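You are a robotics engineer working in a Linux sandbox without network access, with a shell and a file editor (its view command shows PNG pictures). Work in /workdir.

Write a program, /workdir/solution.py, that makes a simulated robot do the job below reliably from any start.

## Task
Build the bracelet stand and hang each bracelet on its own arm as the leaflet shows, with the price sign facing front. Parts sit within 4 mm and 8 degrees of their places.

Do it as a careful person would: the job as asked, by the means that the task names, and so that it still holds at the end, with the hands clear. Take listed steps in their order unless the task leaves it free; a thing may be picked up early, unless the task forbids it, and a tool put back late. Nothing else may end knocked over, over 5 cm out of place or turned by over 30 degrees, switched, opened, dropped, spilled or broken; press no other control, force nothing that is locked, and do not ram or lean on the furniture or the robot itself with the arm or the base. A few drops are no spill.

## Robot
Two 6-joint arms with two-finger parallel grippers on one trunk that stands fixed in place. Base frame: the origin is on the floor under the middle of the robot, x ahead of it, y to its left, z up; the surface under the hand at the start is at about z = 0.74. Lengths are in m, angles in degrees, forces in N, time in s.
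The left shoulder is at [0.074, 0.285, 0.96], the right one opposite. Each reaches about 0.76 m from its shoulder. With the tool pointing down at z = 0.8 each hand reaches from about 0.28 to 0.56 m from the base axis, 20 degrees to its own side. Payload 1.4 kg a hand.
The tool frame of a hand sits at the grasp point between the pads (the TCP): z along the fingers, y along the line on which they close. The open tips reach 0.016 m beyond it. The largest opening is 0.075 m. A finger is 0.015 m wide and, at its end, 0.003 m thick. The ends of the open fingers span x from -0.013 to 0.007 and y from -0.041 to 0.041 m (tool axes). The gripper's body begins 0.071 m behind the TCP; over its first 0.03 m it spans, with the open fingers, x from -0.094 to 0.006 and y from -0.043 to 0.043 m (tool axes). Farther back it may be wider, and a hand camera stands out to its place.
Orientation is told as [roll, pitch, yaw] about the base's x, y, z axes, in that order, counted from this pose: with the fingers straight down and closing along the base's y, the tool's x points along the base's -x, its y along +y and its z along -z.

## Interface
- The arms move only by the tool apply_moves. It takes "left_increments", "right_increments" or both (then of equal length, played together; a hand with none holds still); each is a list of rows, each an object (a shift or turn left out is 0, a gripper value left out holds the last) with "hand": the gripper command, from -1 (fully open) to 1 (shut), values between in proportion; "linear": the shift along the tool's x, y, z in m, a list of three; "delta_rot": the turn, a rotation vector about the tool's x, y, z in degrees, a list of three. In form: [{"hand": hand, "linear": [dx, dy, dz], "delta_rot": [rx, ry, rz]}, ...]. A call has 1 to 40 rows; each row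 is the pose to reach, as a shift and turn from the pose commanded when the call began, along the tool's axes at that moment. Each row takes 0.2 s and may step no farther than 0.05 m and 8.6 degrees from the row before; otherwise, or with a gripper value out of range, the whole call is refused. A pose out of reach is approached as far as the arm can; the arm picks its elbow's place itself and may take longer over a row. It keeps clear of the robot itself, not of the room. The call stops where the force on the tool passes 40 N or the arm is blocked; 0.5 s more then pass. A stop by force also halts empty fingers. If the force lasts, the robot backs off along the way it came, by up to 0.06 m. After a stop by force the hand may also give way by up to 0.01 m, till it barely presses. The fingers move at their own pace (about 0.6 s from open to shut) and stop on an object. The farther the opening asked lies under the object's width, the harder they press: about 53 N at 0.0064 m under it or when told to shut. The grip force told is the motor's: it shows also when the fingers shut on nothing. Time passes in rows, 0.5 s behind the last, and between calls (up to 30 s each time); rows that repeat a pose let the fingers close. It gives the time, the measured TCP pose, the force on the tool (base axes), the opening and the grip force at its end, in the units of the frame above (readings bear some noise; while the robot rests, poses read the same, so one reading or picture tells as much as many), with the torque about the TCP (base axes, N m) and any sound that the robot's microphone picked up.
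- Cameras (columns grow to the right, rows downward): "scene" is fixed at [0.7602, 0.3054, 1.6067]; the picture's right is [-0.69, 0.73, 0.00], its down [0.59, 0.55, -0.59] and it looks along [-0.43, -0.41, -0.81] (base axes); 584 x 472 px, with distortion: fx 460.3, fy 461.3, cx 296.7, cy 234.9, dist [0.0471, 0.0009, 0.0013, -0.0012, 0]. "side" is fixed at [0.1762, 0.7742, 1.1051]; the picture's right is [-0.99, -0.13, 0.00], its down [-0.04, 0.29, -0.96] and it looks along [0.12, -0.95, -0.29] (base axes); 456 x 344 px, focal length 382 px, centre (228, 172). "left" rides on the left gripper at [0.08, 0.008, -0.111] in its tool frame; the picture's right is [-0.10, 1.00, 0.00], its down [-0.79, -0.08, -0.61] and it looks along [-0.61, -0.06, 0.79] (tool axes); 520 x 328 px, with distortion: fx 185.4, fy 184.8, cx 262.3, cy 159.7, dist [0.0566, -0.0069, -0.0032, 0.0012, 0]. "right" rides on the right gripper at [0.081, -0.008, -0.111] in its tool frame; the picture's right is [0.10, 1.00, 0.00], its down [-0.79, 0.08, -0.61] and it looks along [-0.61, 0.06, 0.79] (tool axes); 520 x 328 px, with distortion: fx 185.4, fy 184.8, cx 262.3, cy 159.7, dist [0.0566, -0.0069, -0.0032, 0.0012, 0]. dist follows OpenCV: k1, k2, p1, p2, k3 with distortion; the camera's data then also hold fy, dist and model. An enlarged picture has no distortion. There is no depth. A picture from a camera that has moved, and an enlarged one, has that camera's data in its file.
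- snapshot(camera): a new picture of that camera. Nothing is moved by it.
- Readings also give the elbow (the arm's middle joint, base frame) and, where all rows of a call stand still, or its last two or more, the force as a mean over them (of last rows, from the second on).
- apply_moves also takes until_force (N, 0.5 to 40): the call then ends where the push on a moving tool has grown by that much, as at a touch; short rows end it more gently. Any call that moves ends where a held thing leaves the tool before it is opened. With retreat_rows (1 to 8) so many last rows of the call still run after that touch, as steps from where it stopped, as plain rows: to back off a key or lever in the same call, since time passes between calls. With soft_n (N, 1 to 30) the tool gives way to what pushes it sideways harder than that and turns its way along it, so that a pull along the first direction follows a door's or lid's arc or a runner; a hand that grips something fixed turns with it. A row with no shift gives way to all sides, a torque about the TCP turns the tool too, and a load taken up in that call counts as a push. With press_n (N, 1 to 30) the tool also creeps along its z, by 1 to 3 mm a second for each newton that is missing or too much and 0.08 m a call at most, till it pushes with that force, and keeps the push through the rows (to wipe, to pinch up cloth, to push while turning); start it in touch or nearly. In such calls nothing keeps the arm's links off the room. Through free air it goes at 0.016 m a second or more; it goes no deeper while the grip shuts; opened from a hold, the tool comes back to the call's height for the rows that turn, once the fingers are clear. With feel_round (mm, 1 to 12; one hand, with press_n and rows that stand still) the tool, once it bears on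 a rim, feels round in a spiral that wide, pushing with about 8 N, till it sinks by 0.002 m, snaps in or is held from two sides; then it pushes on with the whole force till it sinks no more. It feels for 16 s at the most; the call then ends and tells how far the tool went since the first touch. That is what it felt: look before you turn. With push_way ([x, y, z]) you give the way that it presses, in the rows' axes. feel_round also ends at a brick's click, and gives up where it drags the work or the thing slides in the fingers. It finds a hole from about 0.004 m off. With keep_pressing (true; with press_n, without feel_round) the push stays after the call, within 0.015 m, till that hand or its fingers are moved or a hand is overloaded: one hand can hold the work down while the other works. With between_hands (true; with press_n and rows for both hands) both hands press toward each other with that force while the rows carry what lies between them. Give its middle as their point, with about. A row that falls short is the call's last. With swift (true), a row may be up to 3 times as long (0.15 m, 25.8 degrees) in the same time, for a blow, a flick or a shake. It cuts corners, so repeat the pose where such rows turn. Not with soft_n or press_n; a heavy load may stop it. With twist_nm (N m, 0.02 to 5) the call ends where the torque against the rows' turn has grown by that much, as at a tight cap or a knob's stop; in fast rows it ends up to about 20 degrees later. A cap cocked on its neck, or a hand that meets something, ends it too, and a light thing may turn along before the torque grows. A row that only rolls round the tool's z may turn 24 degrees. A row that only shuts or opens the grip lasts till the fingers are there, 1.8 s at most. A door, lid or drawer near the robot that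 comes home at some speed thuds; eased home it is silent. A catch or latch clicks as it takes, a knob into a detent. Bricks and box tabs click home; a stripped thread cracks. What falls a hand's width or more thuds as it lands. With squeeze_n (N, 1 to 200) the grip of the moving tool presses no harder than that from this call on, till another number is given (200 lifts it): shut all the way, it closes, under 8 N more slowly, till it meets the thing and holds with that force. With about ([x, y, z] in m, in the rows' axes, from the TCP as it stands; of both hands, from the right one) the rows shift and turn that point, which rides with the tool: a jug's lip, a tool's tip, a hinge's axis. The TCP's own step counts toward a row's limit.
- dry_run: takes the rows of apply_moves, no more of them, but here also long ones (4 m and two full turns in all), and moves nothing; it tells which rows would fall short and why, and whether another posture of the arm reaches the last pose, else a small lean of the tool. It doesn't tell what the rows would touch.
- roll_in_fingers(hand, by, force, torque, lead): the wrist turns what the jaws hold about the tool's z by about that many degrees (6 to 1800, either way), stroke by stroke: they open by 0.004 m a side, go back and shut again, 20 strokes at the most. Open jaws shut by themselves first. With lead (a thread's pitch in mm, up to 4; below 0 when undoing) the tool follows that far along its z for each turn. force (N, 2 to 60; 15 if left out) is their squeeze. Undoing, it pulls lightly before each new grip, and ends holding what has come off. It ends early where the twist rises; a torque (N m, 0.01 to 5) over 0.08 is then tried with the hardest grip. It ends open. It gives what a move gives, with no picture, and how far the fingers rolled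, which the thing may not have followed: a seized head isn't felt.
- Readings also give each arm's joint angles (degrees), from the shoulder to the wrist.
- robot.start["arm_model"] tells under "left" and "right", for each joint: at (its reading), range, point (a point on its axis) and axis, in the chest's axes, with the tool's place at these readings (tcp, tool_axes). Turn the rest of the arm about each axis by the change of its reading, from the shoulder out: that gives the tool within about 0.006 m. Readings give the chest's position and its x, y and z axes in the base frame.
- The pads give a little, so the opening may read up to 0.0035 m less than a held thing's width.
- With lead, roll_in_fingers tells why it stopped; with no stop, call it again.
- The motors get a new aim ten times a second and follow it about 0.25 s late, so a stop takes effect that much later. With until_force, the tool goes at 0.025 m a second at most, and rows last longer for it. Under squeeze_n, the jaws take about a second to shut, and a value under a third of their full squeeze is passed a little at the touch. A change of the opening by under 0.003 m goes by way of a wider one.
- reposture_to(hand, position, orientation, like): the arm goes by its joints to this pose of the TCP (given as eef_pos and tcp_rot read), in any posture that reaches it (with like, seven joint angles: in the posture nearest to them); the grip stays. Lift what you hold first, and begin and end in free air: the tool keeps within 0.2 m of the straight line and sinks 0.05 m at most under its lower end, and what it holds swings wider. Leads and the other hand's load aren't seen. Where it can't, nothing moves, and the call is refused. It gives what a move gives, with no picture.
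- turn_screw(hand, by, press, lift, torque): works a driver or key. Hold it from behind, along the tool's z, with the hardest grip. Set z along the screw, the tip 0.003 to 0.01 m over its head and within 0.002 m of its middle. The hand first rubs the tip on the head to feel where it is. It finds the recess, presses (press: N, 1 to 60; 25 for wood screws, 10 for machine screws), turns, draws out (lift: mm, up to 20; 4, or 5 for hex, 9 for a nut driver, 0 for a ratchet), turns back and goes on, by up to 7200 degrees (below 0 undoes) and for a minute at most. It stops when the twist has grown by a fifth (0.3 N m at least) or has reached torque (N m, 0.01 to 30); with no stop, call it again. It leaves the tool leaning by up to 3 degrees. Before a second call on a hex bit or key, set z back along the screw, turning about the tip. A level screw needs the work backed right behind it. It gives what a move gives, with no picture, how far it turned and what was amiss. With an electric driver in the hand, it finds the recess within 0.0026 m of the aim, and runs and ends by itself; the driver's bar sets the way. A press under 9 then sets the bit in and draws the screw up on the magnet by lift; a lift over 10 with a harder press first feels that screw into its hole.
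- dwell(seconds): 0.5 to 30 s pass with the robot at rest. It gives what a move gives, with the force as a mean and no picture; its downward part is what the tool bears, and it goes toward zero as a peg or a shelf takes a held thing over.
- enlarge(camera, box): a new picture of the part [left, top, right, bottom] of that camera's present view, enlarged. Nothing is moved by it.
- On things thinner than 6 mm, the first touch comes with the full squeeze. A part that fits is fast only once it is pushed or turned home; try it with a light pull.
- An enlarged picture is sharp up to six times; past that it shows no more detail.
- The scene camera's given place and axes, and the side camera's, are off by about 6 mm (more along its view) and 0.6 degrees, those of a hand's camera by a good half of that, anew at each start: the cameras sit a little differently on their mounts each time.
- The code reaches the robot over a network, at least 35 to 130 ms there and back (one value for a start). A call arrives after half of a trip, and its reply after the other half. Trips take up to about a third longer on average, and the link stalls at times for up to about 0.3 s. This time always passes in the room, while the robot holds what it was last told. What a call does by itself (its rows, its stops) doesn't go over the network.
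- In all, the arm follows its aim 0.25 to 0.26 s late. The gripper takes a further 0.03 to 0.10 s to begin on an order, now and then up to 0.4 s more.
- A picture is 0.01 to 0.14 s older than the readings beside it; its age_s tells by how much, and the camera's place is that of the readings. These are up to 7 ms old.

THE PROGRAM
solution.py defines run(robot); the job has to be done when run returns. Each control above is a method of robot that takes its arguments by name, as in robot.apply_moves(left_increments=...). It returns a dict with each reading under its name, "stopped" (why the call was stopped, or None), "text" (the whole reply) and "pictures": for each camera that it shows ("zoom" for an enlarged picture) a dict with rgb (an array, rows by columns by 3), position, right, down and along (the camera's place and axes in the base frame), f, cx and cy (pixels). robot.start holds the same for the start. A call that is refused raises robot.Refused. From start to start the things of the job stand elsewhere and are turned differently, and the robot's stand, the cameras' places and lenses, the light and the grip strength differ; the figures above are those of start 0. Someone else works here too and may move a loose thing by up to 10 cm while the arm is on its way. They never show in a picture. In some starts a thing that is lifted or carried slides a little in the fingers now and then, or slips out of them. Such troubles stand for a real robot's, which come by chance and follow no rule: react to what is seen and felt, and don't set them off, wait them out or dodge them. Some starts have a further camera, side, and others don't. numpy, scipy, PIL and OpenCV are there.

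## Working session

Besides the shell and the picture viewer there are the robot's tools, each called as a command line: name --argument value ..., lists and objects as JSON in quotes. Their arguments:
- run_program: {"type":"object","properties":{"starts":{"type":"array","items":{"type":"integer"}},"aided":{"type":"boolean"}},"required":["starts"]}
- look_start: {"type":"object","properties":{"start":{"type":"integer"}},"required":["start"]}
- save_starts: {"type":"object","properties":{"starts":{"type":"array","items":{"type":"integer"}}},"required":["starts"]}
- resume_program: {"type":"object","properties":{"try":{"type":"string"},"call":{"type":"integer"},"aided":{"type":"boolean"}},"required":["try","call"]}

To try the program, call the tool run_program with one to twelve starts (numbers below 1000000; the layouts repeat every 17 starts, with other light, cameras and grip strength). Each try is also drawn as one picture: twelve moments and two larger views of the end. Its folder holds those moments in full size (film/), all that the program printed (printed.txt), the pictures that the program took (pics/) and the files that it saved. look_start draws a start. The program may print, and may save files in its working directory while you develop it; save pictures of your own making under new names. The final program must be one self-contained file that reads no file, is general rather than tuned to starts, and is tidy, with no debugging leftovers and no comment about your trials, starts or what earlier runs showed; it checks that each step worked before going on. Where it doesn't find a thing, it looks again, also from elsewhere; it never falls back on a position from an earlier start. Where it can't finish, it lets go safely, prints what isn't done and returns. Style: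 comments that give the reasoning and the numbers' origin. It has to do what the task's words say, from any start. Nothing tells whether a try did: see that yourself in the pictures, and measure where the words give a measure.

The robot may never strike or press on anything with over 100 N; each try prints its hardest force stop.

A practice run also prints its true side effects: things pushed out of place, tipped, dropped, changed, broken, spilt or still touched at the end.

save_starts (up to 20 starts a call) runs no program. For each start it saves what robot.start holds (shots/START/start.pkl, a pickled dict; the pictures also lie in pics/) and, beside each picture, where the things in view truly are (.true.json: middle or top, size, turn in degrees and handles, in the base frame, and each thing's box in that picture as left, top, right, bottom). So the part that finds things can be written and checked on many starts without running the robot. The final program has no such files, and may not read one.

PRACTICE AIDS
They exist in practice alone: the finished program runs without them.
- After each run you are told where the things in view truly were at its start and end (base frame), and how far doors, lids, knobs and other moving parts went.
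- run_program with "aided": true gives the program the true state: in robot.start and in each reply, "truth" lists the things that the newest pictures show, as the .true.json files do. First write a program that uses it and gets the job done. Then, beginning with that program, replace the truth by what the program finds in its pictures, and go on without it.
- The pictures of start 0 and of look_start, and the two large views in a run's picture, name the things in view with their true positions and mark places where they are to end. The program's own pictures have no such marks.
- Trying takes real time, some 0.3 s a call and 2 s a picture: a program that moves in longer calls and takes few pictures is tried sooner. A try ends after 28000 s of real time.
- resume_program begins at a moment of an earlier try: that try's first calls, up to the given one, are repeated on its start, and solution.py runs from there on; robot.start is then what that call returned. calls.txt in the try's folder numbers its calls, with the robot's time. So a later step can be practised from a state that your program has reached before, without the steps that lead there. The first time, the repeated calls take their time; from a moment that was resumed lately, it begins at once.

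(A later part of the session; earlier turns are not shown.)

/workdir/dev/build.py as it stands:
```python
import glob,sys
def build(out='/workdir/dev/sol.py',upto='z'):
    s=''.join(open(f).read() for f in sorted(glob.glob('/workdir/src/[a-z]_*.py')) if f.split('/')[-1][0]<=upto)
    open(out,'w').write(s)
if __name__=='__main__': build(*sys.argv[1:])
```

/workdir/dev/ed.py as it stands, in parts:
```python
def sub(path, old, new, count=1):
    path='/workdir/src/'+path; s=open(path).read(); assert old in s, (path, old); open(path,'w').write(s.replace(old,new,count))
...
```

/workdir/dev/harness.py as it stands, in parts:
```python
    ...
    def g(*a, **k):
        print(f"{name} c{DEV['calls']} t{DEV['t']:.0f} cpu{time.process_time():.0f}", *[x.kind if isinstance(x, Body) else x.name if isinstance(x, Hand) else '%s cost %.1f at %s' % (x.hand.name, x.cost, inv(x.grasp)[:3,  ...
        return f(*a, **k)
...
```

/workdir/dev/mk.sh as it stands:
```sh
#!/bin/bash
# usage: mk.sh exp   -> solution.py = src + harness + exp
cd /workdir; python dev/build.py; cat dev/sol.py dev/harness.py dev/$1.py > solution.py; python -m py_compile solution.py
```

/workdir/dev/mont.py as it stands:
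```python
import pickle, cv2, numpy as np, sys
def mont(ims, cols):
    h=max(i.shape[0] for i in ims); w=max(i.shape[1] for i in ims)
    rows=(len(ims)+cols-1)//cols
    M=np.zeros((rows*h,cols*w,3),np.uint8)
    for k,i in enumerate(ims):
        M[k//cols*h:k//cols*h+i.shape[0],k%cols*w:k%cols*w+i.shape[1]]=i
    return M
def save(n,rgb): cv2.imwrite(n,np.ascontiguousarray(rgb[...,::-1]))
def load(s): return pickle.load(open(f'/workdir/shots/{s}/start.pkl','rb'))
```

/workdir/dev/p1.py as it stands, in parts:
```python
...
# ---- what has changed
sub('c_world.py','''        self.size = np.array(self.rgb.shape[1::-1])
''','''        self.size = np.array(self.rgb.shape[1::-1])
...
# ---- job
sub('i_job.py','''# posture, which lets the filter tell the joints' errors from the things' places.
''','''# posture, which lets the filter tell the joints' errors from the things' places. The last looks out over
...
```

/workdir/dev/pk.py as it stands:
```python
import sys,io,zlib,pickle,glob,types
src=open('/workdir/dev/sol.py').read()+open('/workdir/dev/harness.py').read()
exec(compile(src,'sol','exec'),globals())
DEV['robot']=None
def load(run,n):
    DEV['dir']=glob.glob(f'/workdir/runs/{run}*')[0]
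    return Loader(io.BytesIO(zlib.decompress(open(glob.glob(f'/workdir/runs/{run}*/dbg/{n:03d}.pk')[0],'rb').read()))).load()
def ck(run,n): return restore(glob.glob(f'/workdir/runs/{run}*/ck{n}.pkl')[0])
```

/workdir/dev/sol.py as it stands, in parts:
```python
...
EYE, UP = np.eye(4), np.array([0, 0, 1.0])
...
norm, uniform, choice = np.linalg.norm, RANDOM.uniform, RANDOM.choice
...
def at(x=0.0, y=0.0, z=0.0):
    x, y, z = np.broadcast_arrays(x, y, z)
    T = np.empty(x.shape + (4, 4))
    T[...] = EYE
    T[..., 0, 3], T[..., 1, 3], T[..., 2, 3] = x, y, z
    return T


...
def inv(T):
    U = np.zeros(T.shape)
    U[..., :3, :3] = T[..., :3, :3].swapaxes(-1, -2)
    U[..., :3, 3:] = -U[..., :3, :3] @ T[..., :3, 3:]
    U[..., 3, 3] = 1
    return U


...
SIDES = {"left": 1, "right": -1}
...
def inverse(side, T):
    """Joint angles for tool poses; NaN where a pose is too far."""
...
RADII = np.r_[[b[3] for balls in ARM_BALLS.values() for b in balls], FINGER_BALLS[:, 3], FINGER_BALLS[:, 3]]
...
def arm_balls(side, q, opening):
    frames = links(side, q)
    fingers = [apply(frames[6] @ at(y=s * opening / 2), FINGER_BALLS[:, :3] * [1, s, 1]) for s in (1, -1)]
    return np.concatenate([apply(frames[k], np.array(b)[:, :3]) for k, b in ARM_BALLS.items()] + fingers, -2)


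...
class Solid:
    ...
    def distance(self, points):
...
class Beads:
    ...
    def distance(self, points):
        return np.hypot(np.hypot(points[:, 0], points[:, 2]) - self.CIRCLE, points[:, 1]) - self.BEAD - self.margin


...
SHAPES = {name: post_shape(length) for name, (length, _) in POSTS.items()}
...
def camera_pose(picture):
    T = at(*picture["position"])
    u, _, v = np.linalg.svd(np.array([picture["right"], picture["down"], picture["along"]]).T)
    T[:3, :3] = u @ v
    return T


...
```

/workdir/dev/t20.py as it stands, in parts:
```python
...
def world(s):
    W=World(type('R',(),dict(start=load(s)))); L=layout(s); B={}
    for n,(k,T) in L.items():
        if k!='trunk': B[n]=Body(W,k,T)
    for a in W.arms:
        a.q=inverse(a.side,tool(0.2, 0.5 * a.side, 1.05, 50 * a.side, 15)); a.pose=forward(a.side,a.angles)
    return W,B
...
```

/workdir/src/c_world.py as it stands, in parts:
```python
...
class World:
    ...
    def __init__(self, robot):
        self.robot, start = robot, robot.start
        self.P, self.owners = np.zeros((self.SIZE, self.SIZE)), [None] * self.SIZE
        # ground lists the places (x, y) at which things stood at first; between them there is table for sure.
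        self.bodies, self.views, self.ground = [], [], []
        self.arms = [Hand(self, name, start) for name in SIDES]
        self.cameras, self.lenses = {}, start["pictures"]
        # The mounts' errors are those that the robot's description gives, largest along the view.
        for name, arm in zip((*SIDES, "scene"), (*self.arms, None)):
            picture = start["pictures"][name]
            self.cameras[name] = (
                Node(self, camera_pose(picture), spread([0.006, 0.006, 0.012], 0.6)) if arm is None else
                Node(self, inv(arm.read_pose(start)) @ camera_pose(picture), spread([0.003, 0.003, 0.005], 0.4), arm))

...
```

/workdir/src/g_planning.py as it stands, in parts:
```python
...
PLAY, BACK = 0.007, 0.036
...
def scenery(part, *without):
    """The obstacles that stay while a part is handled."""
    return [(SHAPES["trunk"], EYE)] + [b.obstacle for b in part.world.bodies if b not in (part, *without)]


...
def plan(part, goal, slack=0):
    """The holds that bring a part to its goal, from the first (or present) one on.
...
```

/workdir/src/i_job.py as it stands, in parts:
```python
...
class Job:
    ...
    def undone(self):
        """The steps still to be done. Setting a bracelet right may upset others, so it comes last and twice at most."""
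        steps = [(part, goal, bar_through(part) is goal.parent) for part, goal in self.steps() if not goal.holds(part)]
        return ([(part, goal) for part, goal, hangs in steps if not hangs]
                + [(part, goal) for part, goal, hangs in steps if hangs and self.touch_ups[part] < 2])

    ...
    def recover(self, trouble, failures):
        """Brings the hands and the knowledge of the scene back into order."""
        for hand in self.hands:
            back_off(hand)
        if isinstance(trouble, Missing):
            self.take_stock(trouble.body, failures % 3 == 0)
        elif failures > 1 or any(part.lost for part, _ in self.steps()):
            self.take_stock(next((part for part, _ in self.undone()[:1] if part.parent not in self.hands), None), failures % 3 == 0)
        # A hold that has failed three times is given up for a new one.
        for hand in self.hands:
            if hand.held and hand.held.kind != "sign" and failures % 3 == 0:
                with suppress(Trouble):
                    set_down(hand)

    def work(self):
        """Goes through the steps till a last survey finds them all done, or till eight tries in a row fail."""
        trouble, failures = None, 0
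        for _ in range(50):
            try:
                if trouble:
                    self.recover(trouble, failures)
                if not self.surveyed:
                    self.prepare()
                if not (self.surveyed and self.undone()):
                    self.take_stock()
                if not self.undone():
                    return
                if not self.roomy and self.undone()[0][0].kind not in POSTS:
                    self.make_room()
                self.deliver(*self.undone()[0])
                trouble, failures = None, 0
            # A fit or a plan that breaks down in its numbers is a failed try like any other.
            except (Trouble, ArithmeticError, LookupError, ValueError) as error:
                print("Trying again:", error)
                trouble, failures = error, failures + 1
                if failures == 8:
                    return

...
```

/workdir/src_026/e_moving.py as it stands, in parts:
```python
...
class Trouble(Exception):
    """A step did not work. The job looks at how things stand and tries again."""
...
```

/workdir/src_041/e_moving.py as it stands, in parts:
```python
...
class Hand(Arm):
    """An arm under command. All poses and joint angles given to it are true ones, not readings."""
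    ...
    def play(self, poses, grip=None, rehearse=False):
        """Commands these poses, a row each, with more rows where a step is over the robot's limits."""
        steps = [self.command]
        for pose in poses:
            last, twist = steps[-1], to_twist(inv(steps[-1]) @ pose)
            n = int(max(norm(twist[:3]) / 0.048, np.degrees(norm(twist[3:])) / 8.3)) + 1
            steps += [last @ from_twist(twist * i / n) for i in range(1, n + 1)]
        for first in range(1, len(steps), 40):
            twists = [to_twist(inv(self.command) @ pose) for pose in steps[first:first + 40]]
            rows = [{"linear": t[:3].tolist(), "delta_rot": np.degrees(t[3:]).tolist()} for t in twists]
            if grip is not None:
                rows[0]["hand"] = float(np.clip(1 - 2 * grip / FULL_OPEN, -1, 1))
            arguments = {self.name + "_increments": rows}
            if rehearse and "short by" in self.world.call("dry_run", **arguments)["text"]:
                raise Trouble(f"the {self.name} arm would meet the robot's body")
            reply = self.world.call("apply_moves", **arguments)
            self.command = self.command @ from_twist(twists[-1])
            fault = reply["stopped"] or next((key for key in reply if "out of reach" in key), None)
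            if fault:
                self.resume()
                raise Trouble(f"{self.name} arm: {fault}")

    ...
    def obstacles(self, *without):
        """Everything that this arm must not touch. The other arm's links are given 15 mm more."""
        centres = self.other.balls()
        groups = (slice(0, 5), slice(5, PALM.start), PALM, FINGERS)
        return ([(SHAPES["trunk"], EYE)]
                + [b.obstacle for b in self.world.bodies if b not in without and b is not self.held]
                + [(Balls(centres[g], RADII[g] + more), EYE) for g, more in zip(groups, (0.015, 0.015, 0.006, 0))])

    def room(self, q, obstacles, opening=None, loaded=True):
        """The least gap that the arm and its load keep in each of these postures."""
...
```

```bash
cd /workdir/dev; cat > t67.py <<'E'
from pk import *
import json,re
run='041_start149'; job,*m=ck(run,265); W=job.world; h=W.arms[1]
d=f'/workdir/runs/{run}/pics/'
files=sorted(f for f in os.listdir(d) if f.endswith('zoom.json'))
S=json.load(open(d+'000_right.json'))
for f in files:
    if not 245<int(f[:3])<460: continue
    C=camera_pose(json.load(open(d+f))); H=C@inv(W.cameras['right'].local)
    if norm(H[:3,3]-[.194,-.324,.8])>.05: continue
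    for dz in (0,0.018):
        q=inverse(-1,H@at(z=dz)); B=arm_balls(-1,q,0.03); g=SHAPES['trunk'].distance(B)-RADII; i=np.argsort(g)[:3]
        print(f[:3],dz,H[:3,3]*1e3,q,g[i]*1e3,i,(inv(H@at(z=dz))@np.r_[B[i[0]],1])[:3]*1e3, B[i[0]]*1e3)
E
python t67.py; for r in 031_start47 034_start57 036_start80 037_start64 037_start90 039_start119 039_start123 039_start130 040_start132; do echo $r $(grep -B12 "would meet the robot" ../runs/$r/log.txt | grep "^pick\|^plug\|^hang\|^go_and\|^take\|^set_d\|survey\|RECOVER" | tail -2 | cut -c1-70) $(grep "dry_run.*would meet" ../runs/$r/log.txt | head -1 | sed 's/.*short by/short by/' | cut -c1-30); done
```

```text
300 0 [ 188.9 -311.8  835.7] [  2.6 -11.3 149.8  43.9  -2.1 -32.7] [ 9.6  9.9 10.8] [52 56 49] [ -3.  25. -24.] [ 178.1 -290.5  861. ]
300 0.018 [ 188.9 -311.8  835.7] [  2.8  -8.  152.4  38.   -2.1 -32.4] [5.2 7.1 8.4] [59 56 20] [ -9.  35. -60.] [ 178.  -279.5  879.4]
304 0 [ 190.  -313.4  817.7] [  2.1  -7.4 152.   37.8  -1.9 -32.3] [7.1 9.4 9.5] [59 56 20] [ -9.  35. -60.] [ 180.4 -281.3  879.2]
304 0.018 [ 190.  -313.4  817.7] [  2.2  -3.4 154.2  31.6  -1.9 -32.1] [3.6 7.1 8.6] [59 20 35] [ -9.  35. -60.] [ 179.6 -280.8  861.2]
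311 0 [ 192.  -311.1  845.7] [  2.8 -11.6 147.5  47.   -1.9 -31.9] [13.2 14.1 15.6] [52 49 46] [ -3.  25. -24.] [ 181.5 -289.6  871. ]
311 0.018 [ 192.  -311.1  845.7] [  3.   -8.7 150.2  41.3  -1.9 -31.7] [10.7 12.1 13.2] [56 52 49] [ -6.  29. -40.] [ 181.6 -284.5  869.1]
314 0 [ 191.4 -314.4  831.6] [  2.6 -10.3 150.2  42.4  -1.6 -34.7] [ 9.9 11.2 12.6] [56 52 49] [ -6.  29. -40.] [ 180.3 -288.7  872.8]
314 0.018 [ 191.4 -314.4  831.6] [  2.7  -6.8 152.7  36.4  -1.7 -34.5] [ 4.4  8.6 10.4] [59 56 52] [ -9.  35. -60.] [ 179.2 -282.2  875. ]
355 0 [ 193.5 -311.   840.6] [  6.5  -8.  146.8  46.5   0.3 -35.1] [12.9 13.9 15. ] [52 49 56] [ -3.  25. -24.] [ 181.4 -290.   865.5]
355 0.018 [ 193.5 -311.   840.6] [  6.5  -5.  149.5  40.9   0.3 -35.1] [ 9.8  9.8 11.2] [56 59 52] [ -6.  29. -40.] [ 180.8 -285.   863.4]
358 0 [ 190.  -312.9  823.7] [  6.   -5.4 149.6  41.4   0.3 -35.3] [8.3 9.4 9.7] [56 59 52] [ -6.  29. -40.] [ 179.3 -286.5  864.6]
358 0.018 [ 190.  -312.9  823.7] [  5.9  -1.9 152.   35.5   0.3 -35.4] [1.8 6.6 7.9] [59 56 52] [ -9.  35. -60.] [ 177.8 -280.   866.6]
401 0 [ 192.8 -311.2  840.8] [  6.7  -7.1 146.4  47.    0.5 -34.8] [12.6 13.4 14.9] [52 49 46] [ -3.  25. -24.] [ 181.1 -290.   865.8]
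401 0.018 [ 192.8 -311.2  840.8] [  6.7  -4.3 149.1  41.4   0.5 -34.9] [ 9.4  9.9 10.6] [56 59 52] [ -6.  29. -40.] [ 180.4 -285.   863.7]
404 0 [ 190.8 -313.6  824.7] [  6.2  -5.  149.1  41.8   0.8 -35.2] [ 9.3 10.5 10.6] [56 52 59] [ -6.  29. -40.] [ 180.3 -286.9  865.4]
404 0.018 [ 190.8 -313.6  824.7] [  6.1  -1.5 151.5  36.    0.8 -35.3] [2.7 7.4 8.7] [59 56 52] [ -9.  35. -60.] [ 178.7 -280.4  867.4]
446 0 [ 191.  -311.9  839.5] [  6.9  -9.4 148.1  46.    0.3 -37. ] [ 9.4 10.7 11.1] [52 49 56] [ -3.  25. -24.] [ 177.9 -291.4  864.3]
446 0.018 [ 191.  -311.9  839.5] [  6.8  -6.3 150.8  40.3   0.3 -37.1] [5.8 6.1 7.9] [59 56 52] [ -9.  35. -60.] [ 176.7 -279.8  882.3]
449 0 [ 190.2 -314.6  824.1] [  5.9  -6.4 150.2  41.3   0.3 -37.9] [7.  8.2 8.7] [56 59 52] [ -6.  29. -40.] [ 178.  -289.   864.9]
449 0.018 [ 190.2 -314.6  824.1] [  5.8  -2.9 152.6  35.3   0.3 -37.9] [0.2 5.4 7.1] [59 56 52] [ -9.  35. -60.] [ 176.2 -282.5  867. ]
031_start47 pick c261 t592 cpu28 right cost 4.0 at [-5.6 0. 61.2] cone RECOVER 276 the right arm would meet the robot's body short by 0.006 m and 0.0 degre
034_start57 go_and_see c743 t1665 cpu85 right orange go_and_see c746 t1681 cpu87 left red short by 0.016 m and 3.0 degre
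036_start80 RECOVER 186 right arm: no free way pick c214 t619 cpu67 right cost 4.6 at [-3.4 0. 31.4] cone
037_start64 go_and_see c643 t1609 cpu132 right orange go_and_see c645 t1619 cpu135 right red short by 0.006 m and 0.0 degre
037_start90 RECOVER 140 the held thing left the tool RECOVER 142 the right arm would meet the robot's body
039_start119 pick c599 t1716 cpu244 right cost 2.7 at [-0.4 -0. 8.9] bar go_and_see c603 t1731 cpu245 left bar
039_start123 RECOVER 520 the bar does not enter its joint RECOVER 523 the right arm would meet the robot's body
039_start130 take_over c410 t930 cpu49 right cost 0.7 at [0.5 0. 8.3] bar RECOVER 414 the right arm would meet the robot's body
040_start132 RECOVER 518 the right arm would meet the robot's body survey dump 584 paired 13 of 13 short by 0.003 m and 0.0 degre
```

```bash
cd /workdir; grep -n 'SHAPES\["trunk"\]' src/*.py; cat > /tmp/e4.py <<'E'
import sys; sys.path.insert(0,'/workdir/dev')
from ed import *
sub('c_world.py','''        self.arms = [Hand(self, name, start) for name in SIDES]
''','''        # Where the plans take the robot's body to be.
        self.trunk = EYE
        self.arms = [Hand(self, name, start) for name in SIDES]
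''')
sub('e_moving.py','''                raise Trouble(f"the {self.name} arm would meet''','''                # The robot goes by its readings, which are some millimetres off; the next plan keeps farther away.
                self.world.trunk = at(0.005, 0, 0.005) @ self.world.trunk
                raise Trouble(f"the {self.name} arm would meet''')
sub('e_moving.py','return ([(SHAPES["trunk"], EYE)]','return ([(SHAPES["trunk"], self.world.trunk)]')
sub('g_planning.py','return [(SHAPES["trunk"], EYE)] +','return [(SHAPES["trunk"], part.world.trunk)] +')
sub('i_job.py','''        if isinstance(trouble, Missing):
''','''        if isinstance(trouble, Missing):
            self.world.trunk = EYE
''')
sub('i_job.py','''                trouble, failures = None, 0
            # A fit''','''                trouble, failures, self.world.trunk = None, 0, EYE
            # A fit''')
E
python /tmp/e4.py; python dev/build.py; cd dev; echo "World.trunk=EYE" >> pk.py; cat > t68.py <<'E'
from pk import *
job,*m=ck('041_start149',265); part,goal=job.undone()[0]; W=job.world
for s in (0,0.005,0.01,0.015):
  for k in range(2):
    W.trunk=at(s,0,s)
    try:
        H=plan(part,goal); h=H[0]; q=inverse(h.hand.side,h.poses[0]@h.grasp); r=q-h.hand.bias
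        print(s,[(x.hand.name,round(float(x.cost),1)) for x in H],q,'trunk gap true/read',[round(1e3*float((SHAPES['trunk'].distance(arm_balls(-1,x,h.width+2*PLAY))-RADII).min()),1) for x in (q,r)],'room',h.hand.room(q[None],scenery(part),h.width+2*PLAY)*1e3)
    except Trouble as e: print(s,e)
E
export OMP_NUM_THREADS=1 OPENBLAS_NUM_THREADS=1; python t68.py
```

```text
src/c_world.py:293:        self.blinds.append((SHAPES["trunk"], to_camera, 0.006))
src/e_moving.py:144:        near = arm_room(arm_balls(self.side, aims, self.opening), [(SHAPES["trunk"], EYE)], 0).min() < 0.02
src/e_moving.py:217:        return ([(SHAPES["trunk"], EYE)]
src/g_planning.py:155:    return [(SHAPES["trunk"], EYE)] + [b.obstacle for b in part.world.bodies if b not in (part, *without)]
0 [('right', 4.2)] [  6.4   5.  148.1  36.4   5.7 -30.3] trunk gap true/read [12.9, 11.8] room [5.1]
0 [('right', 4.1)] [  5.5   0.9 152.5  31.7   3.8 -36. ] trunk gap true/read [5.0, 3.9] room [5.]
0.005 [('right', 5.3)] [ -6.3  18.2 136.4  45.8   1.8  -4.8] trunk gap true/read [26.2, 26.5] room [5.8]
0.005 [('right', 4.3)] [  6.6   4.1 149.7  34.5   5.4 -32.6] trunk gap true/read [9.8, 8.6] room [4.8]
0.01 [('right', 3.8)] [ -6.4  21.6 133.5  48.7   1.9  -4.1] trunk gap true/read [25.2, 25.4] room [6.3]
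0.01 [('right', 6.3)] [ -7.3  19.3 138.   41.9   1.3  -3.6] trunk gap true/read [25.2, 24.6] room [1.]
0.015 [('right', 7.0)] [  4.9   8.3 145.1  38.9   5.7 -24.6] trunk gap true/read [19.2, 17.7] room [0.7]
0.015 [('right', 5.3)] [  4.8   6.9 146.   38.4   5.5 -25.6] trunk gap true/read [18.8, 17.4] room [2.8]
```

```bash
cd /workdir; export OMP_NUM_THREADS=1 OPENBLAS_NUM_THREADS=1; python dev/build.py; (cd dev; timeout 550 python fake.py 3 2>&1 | tail -8); bash dev/mk.sh exp3; rm -rf src_042; cp -r src src_042
```

```text
3  | undone 0 calls 210 dry 11 t 751 cpu 29
```

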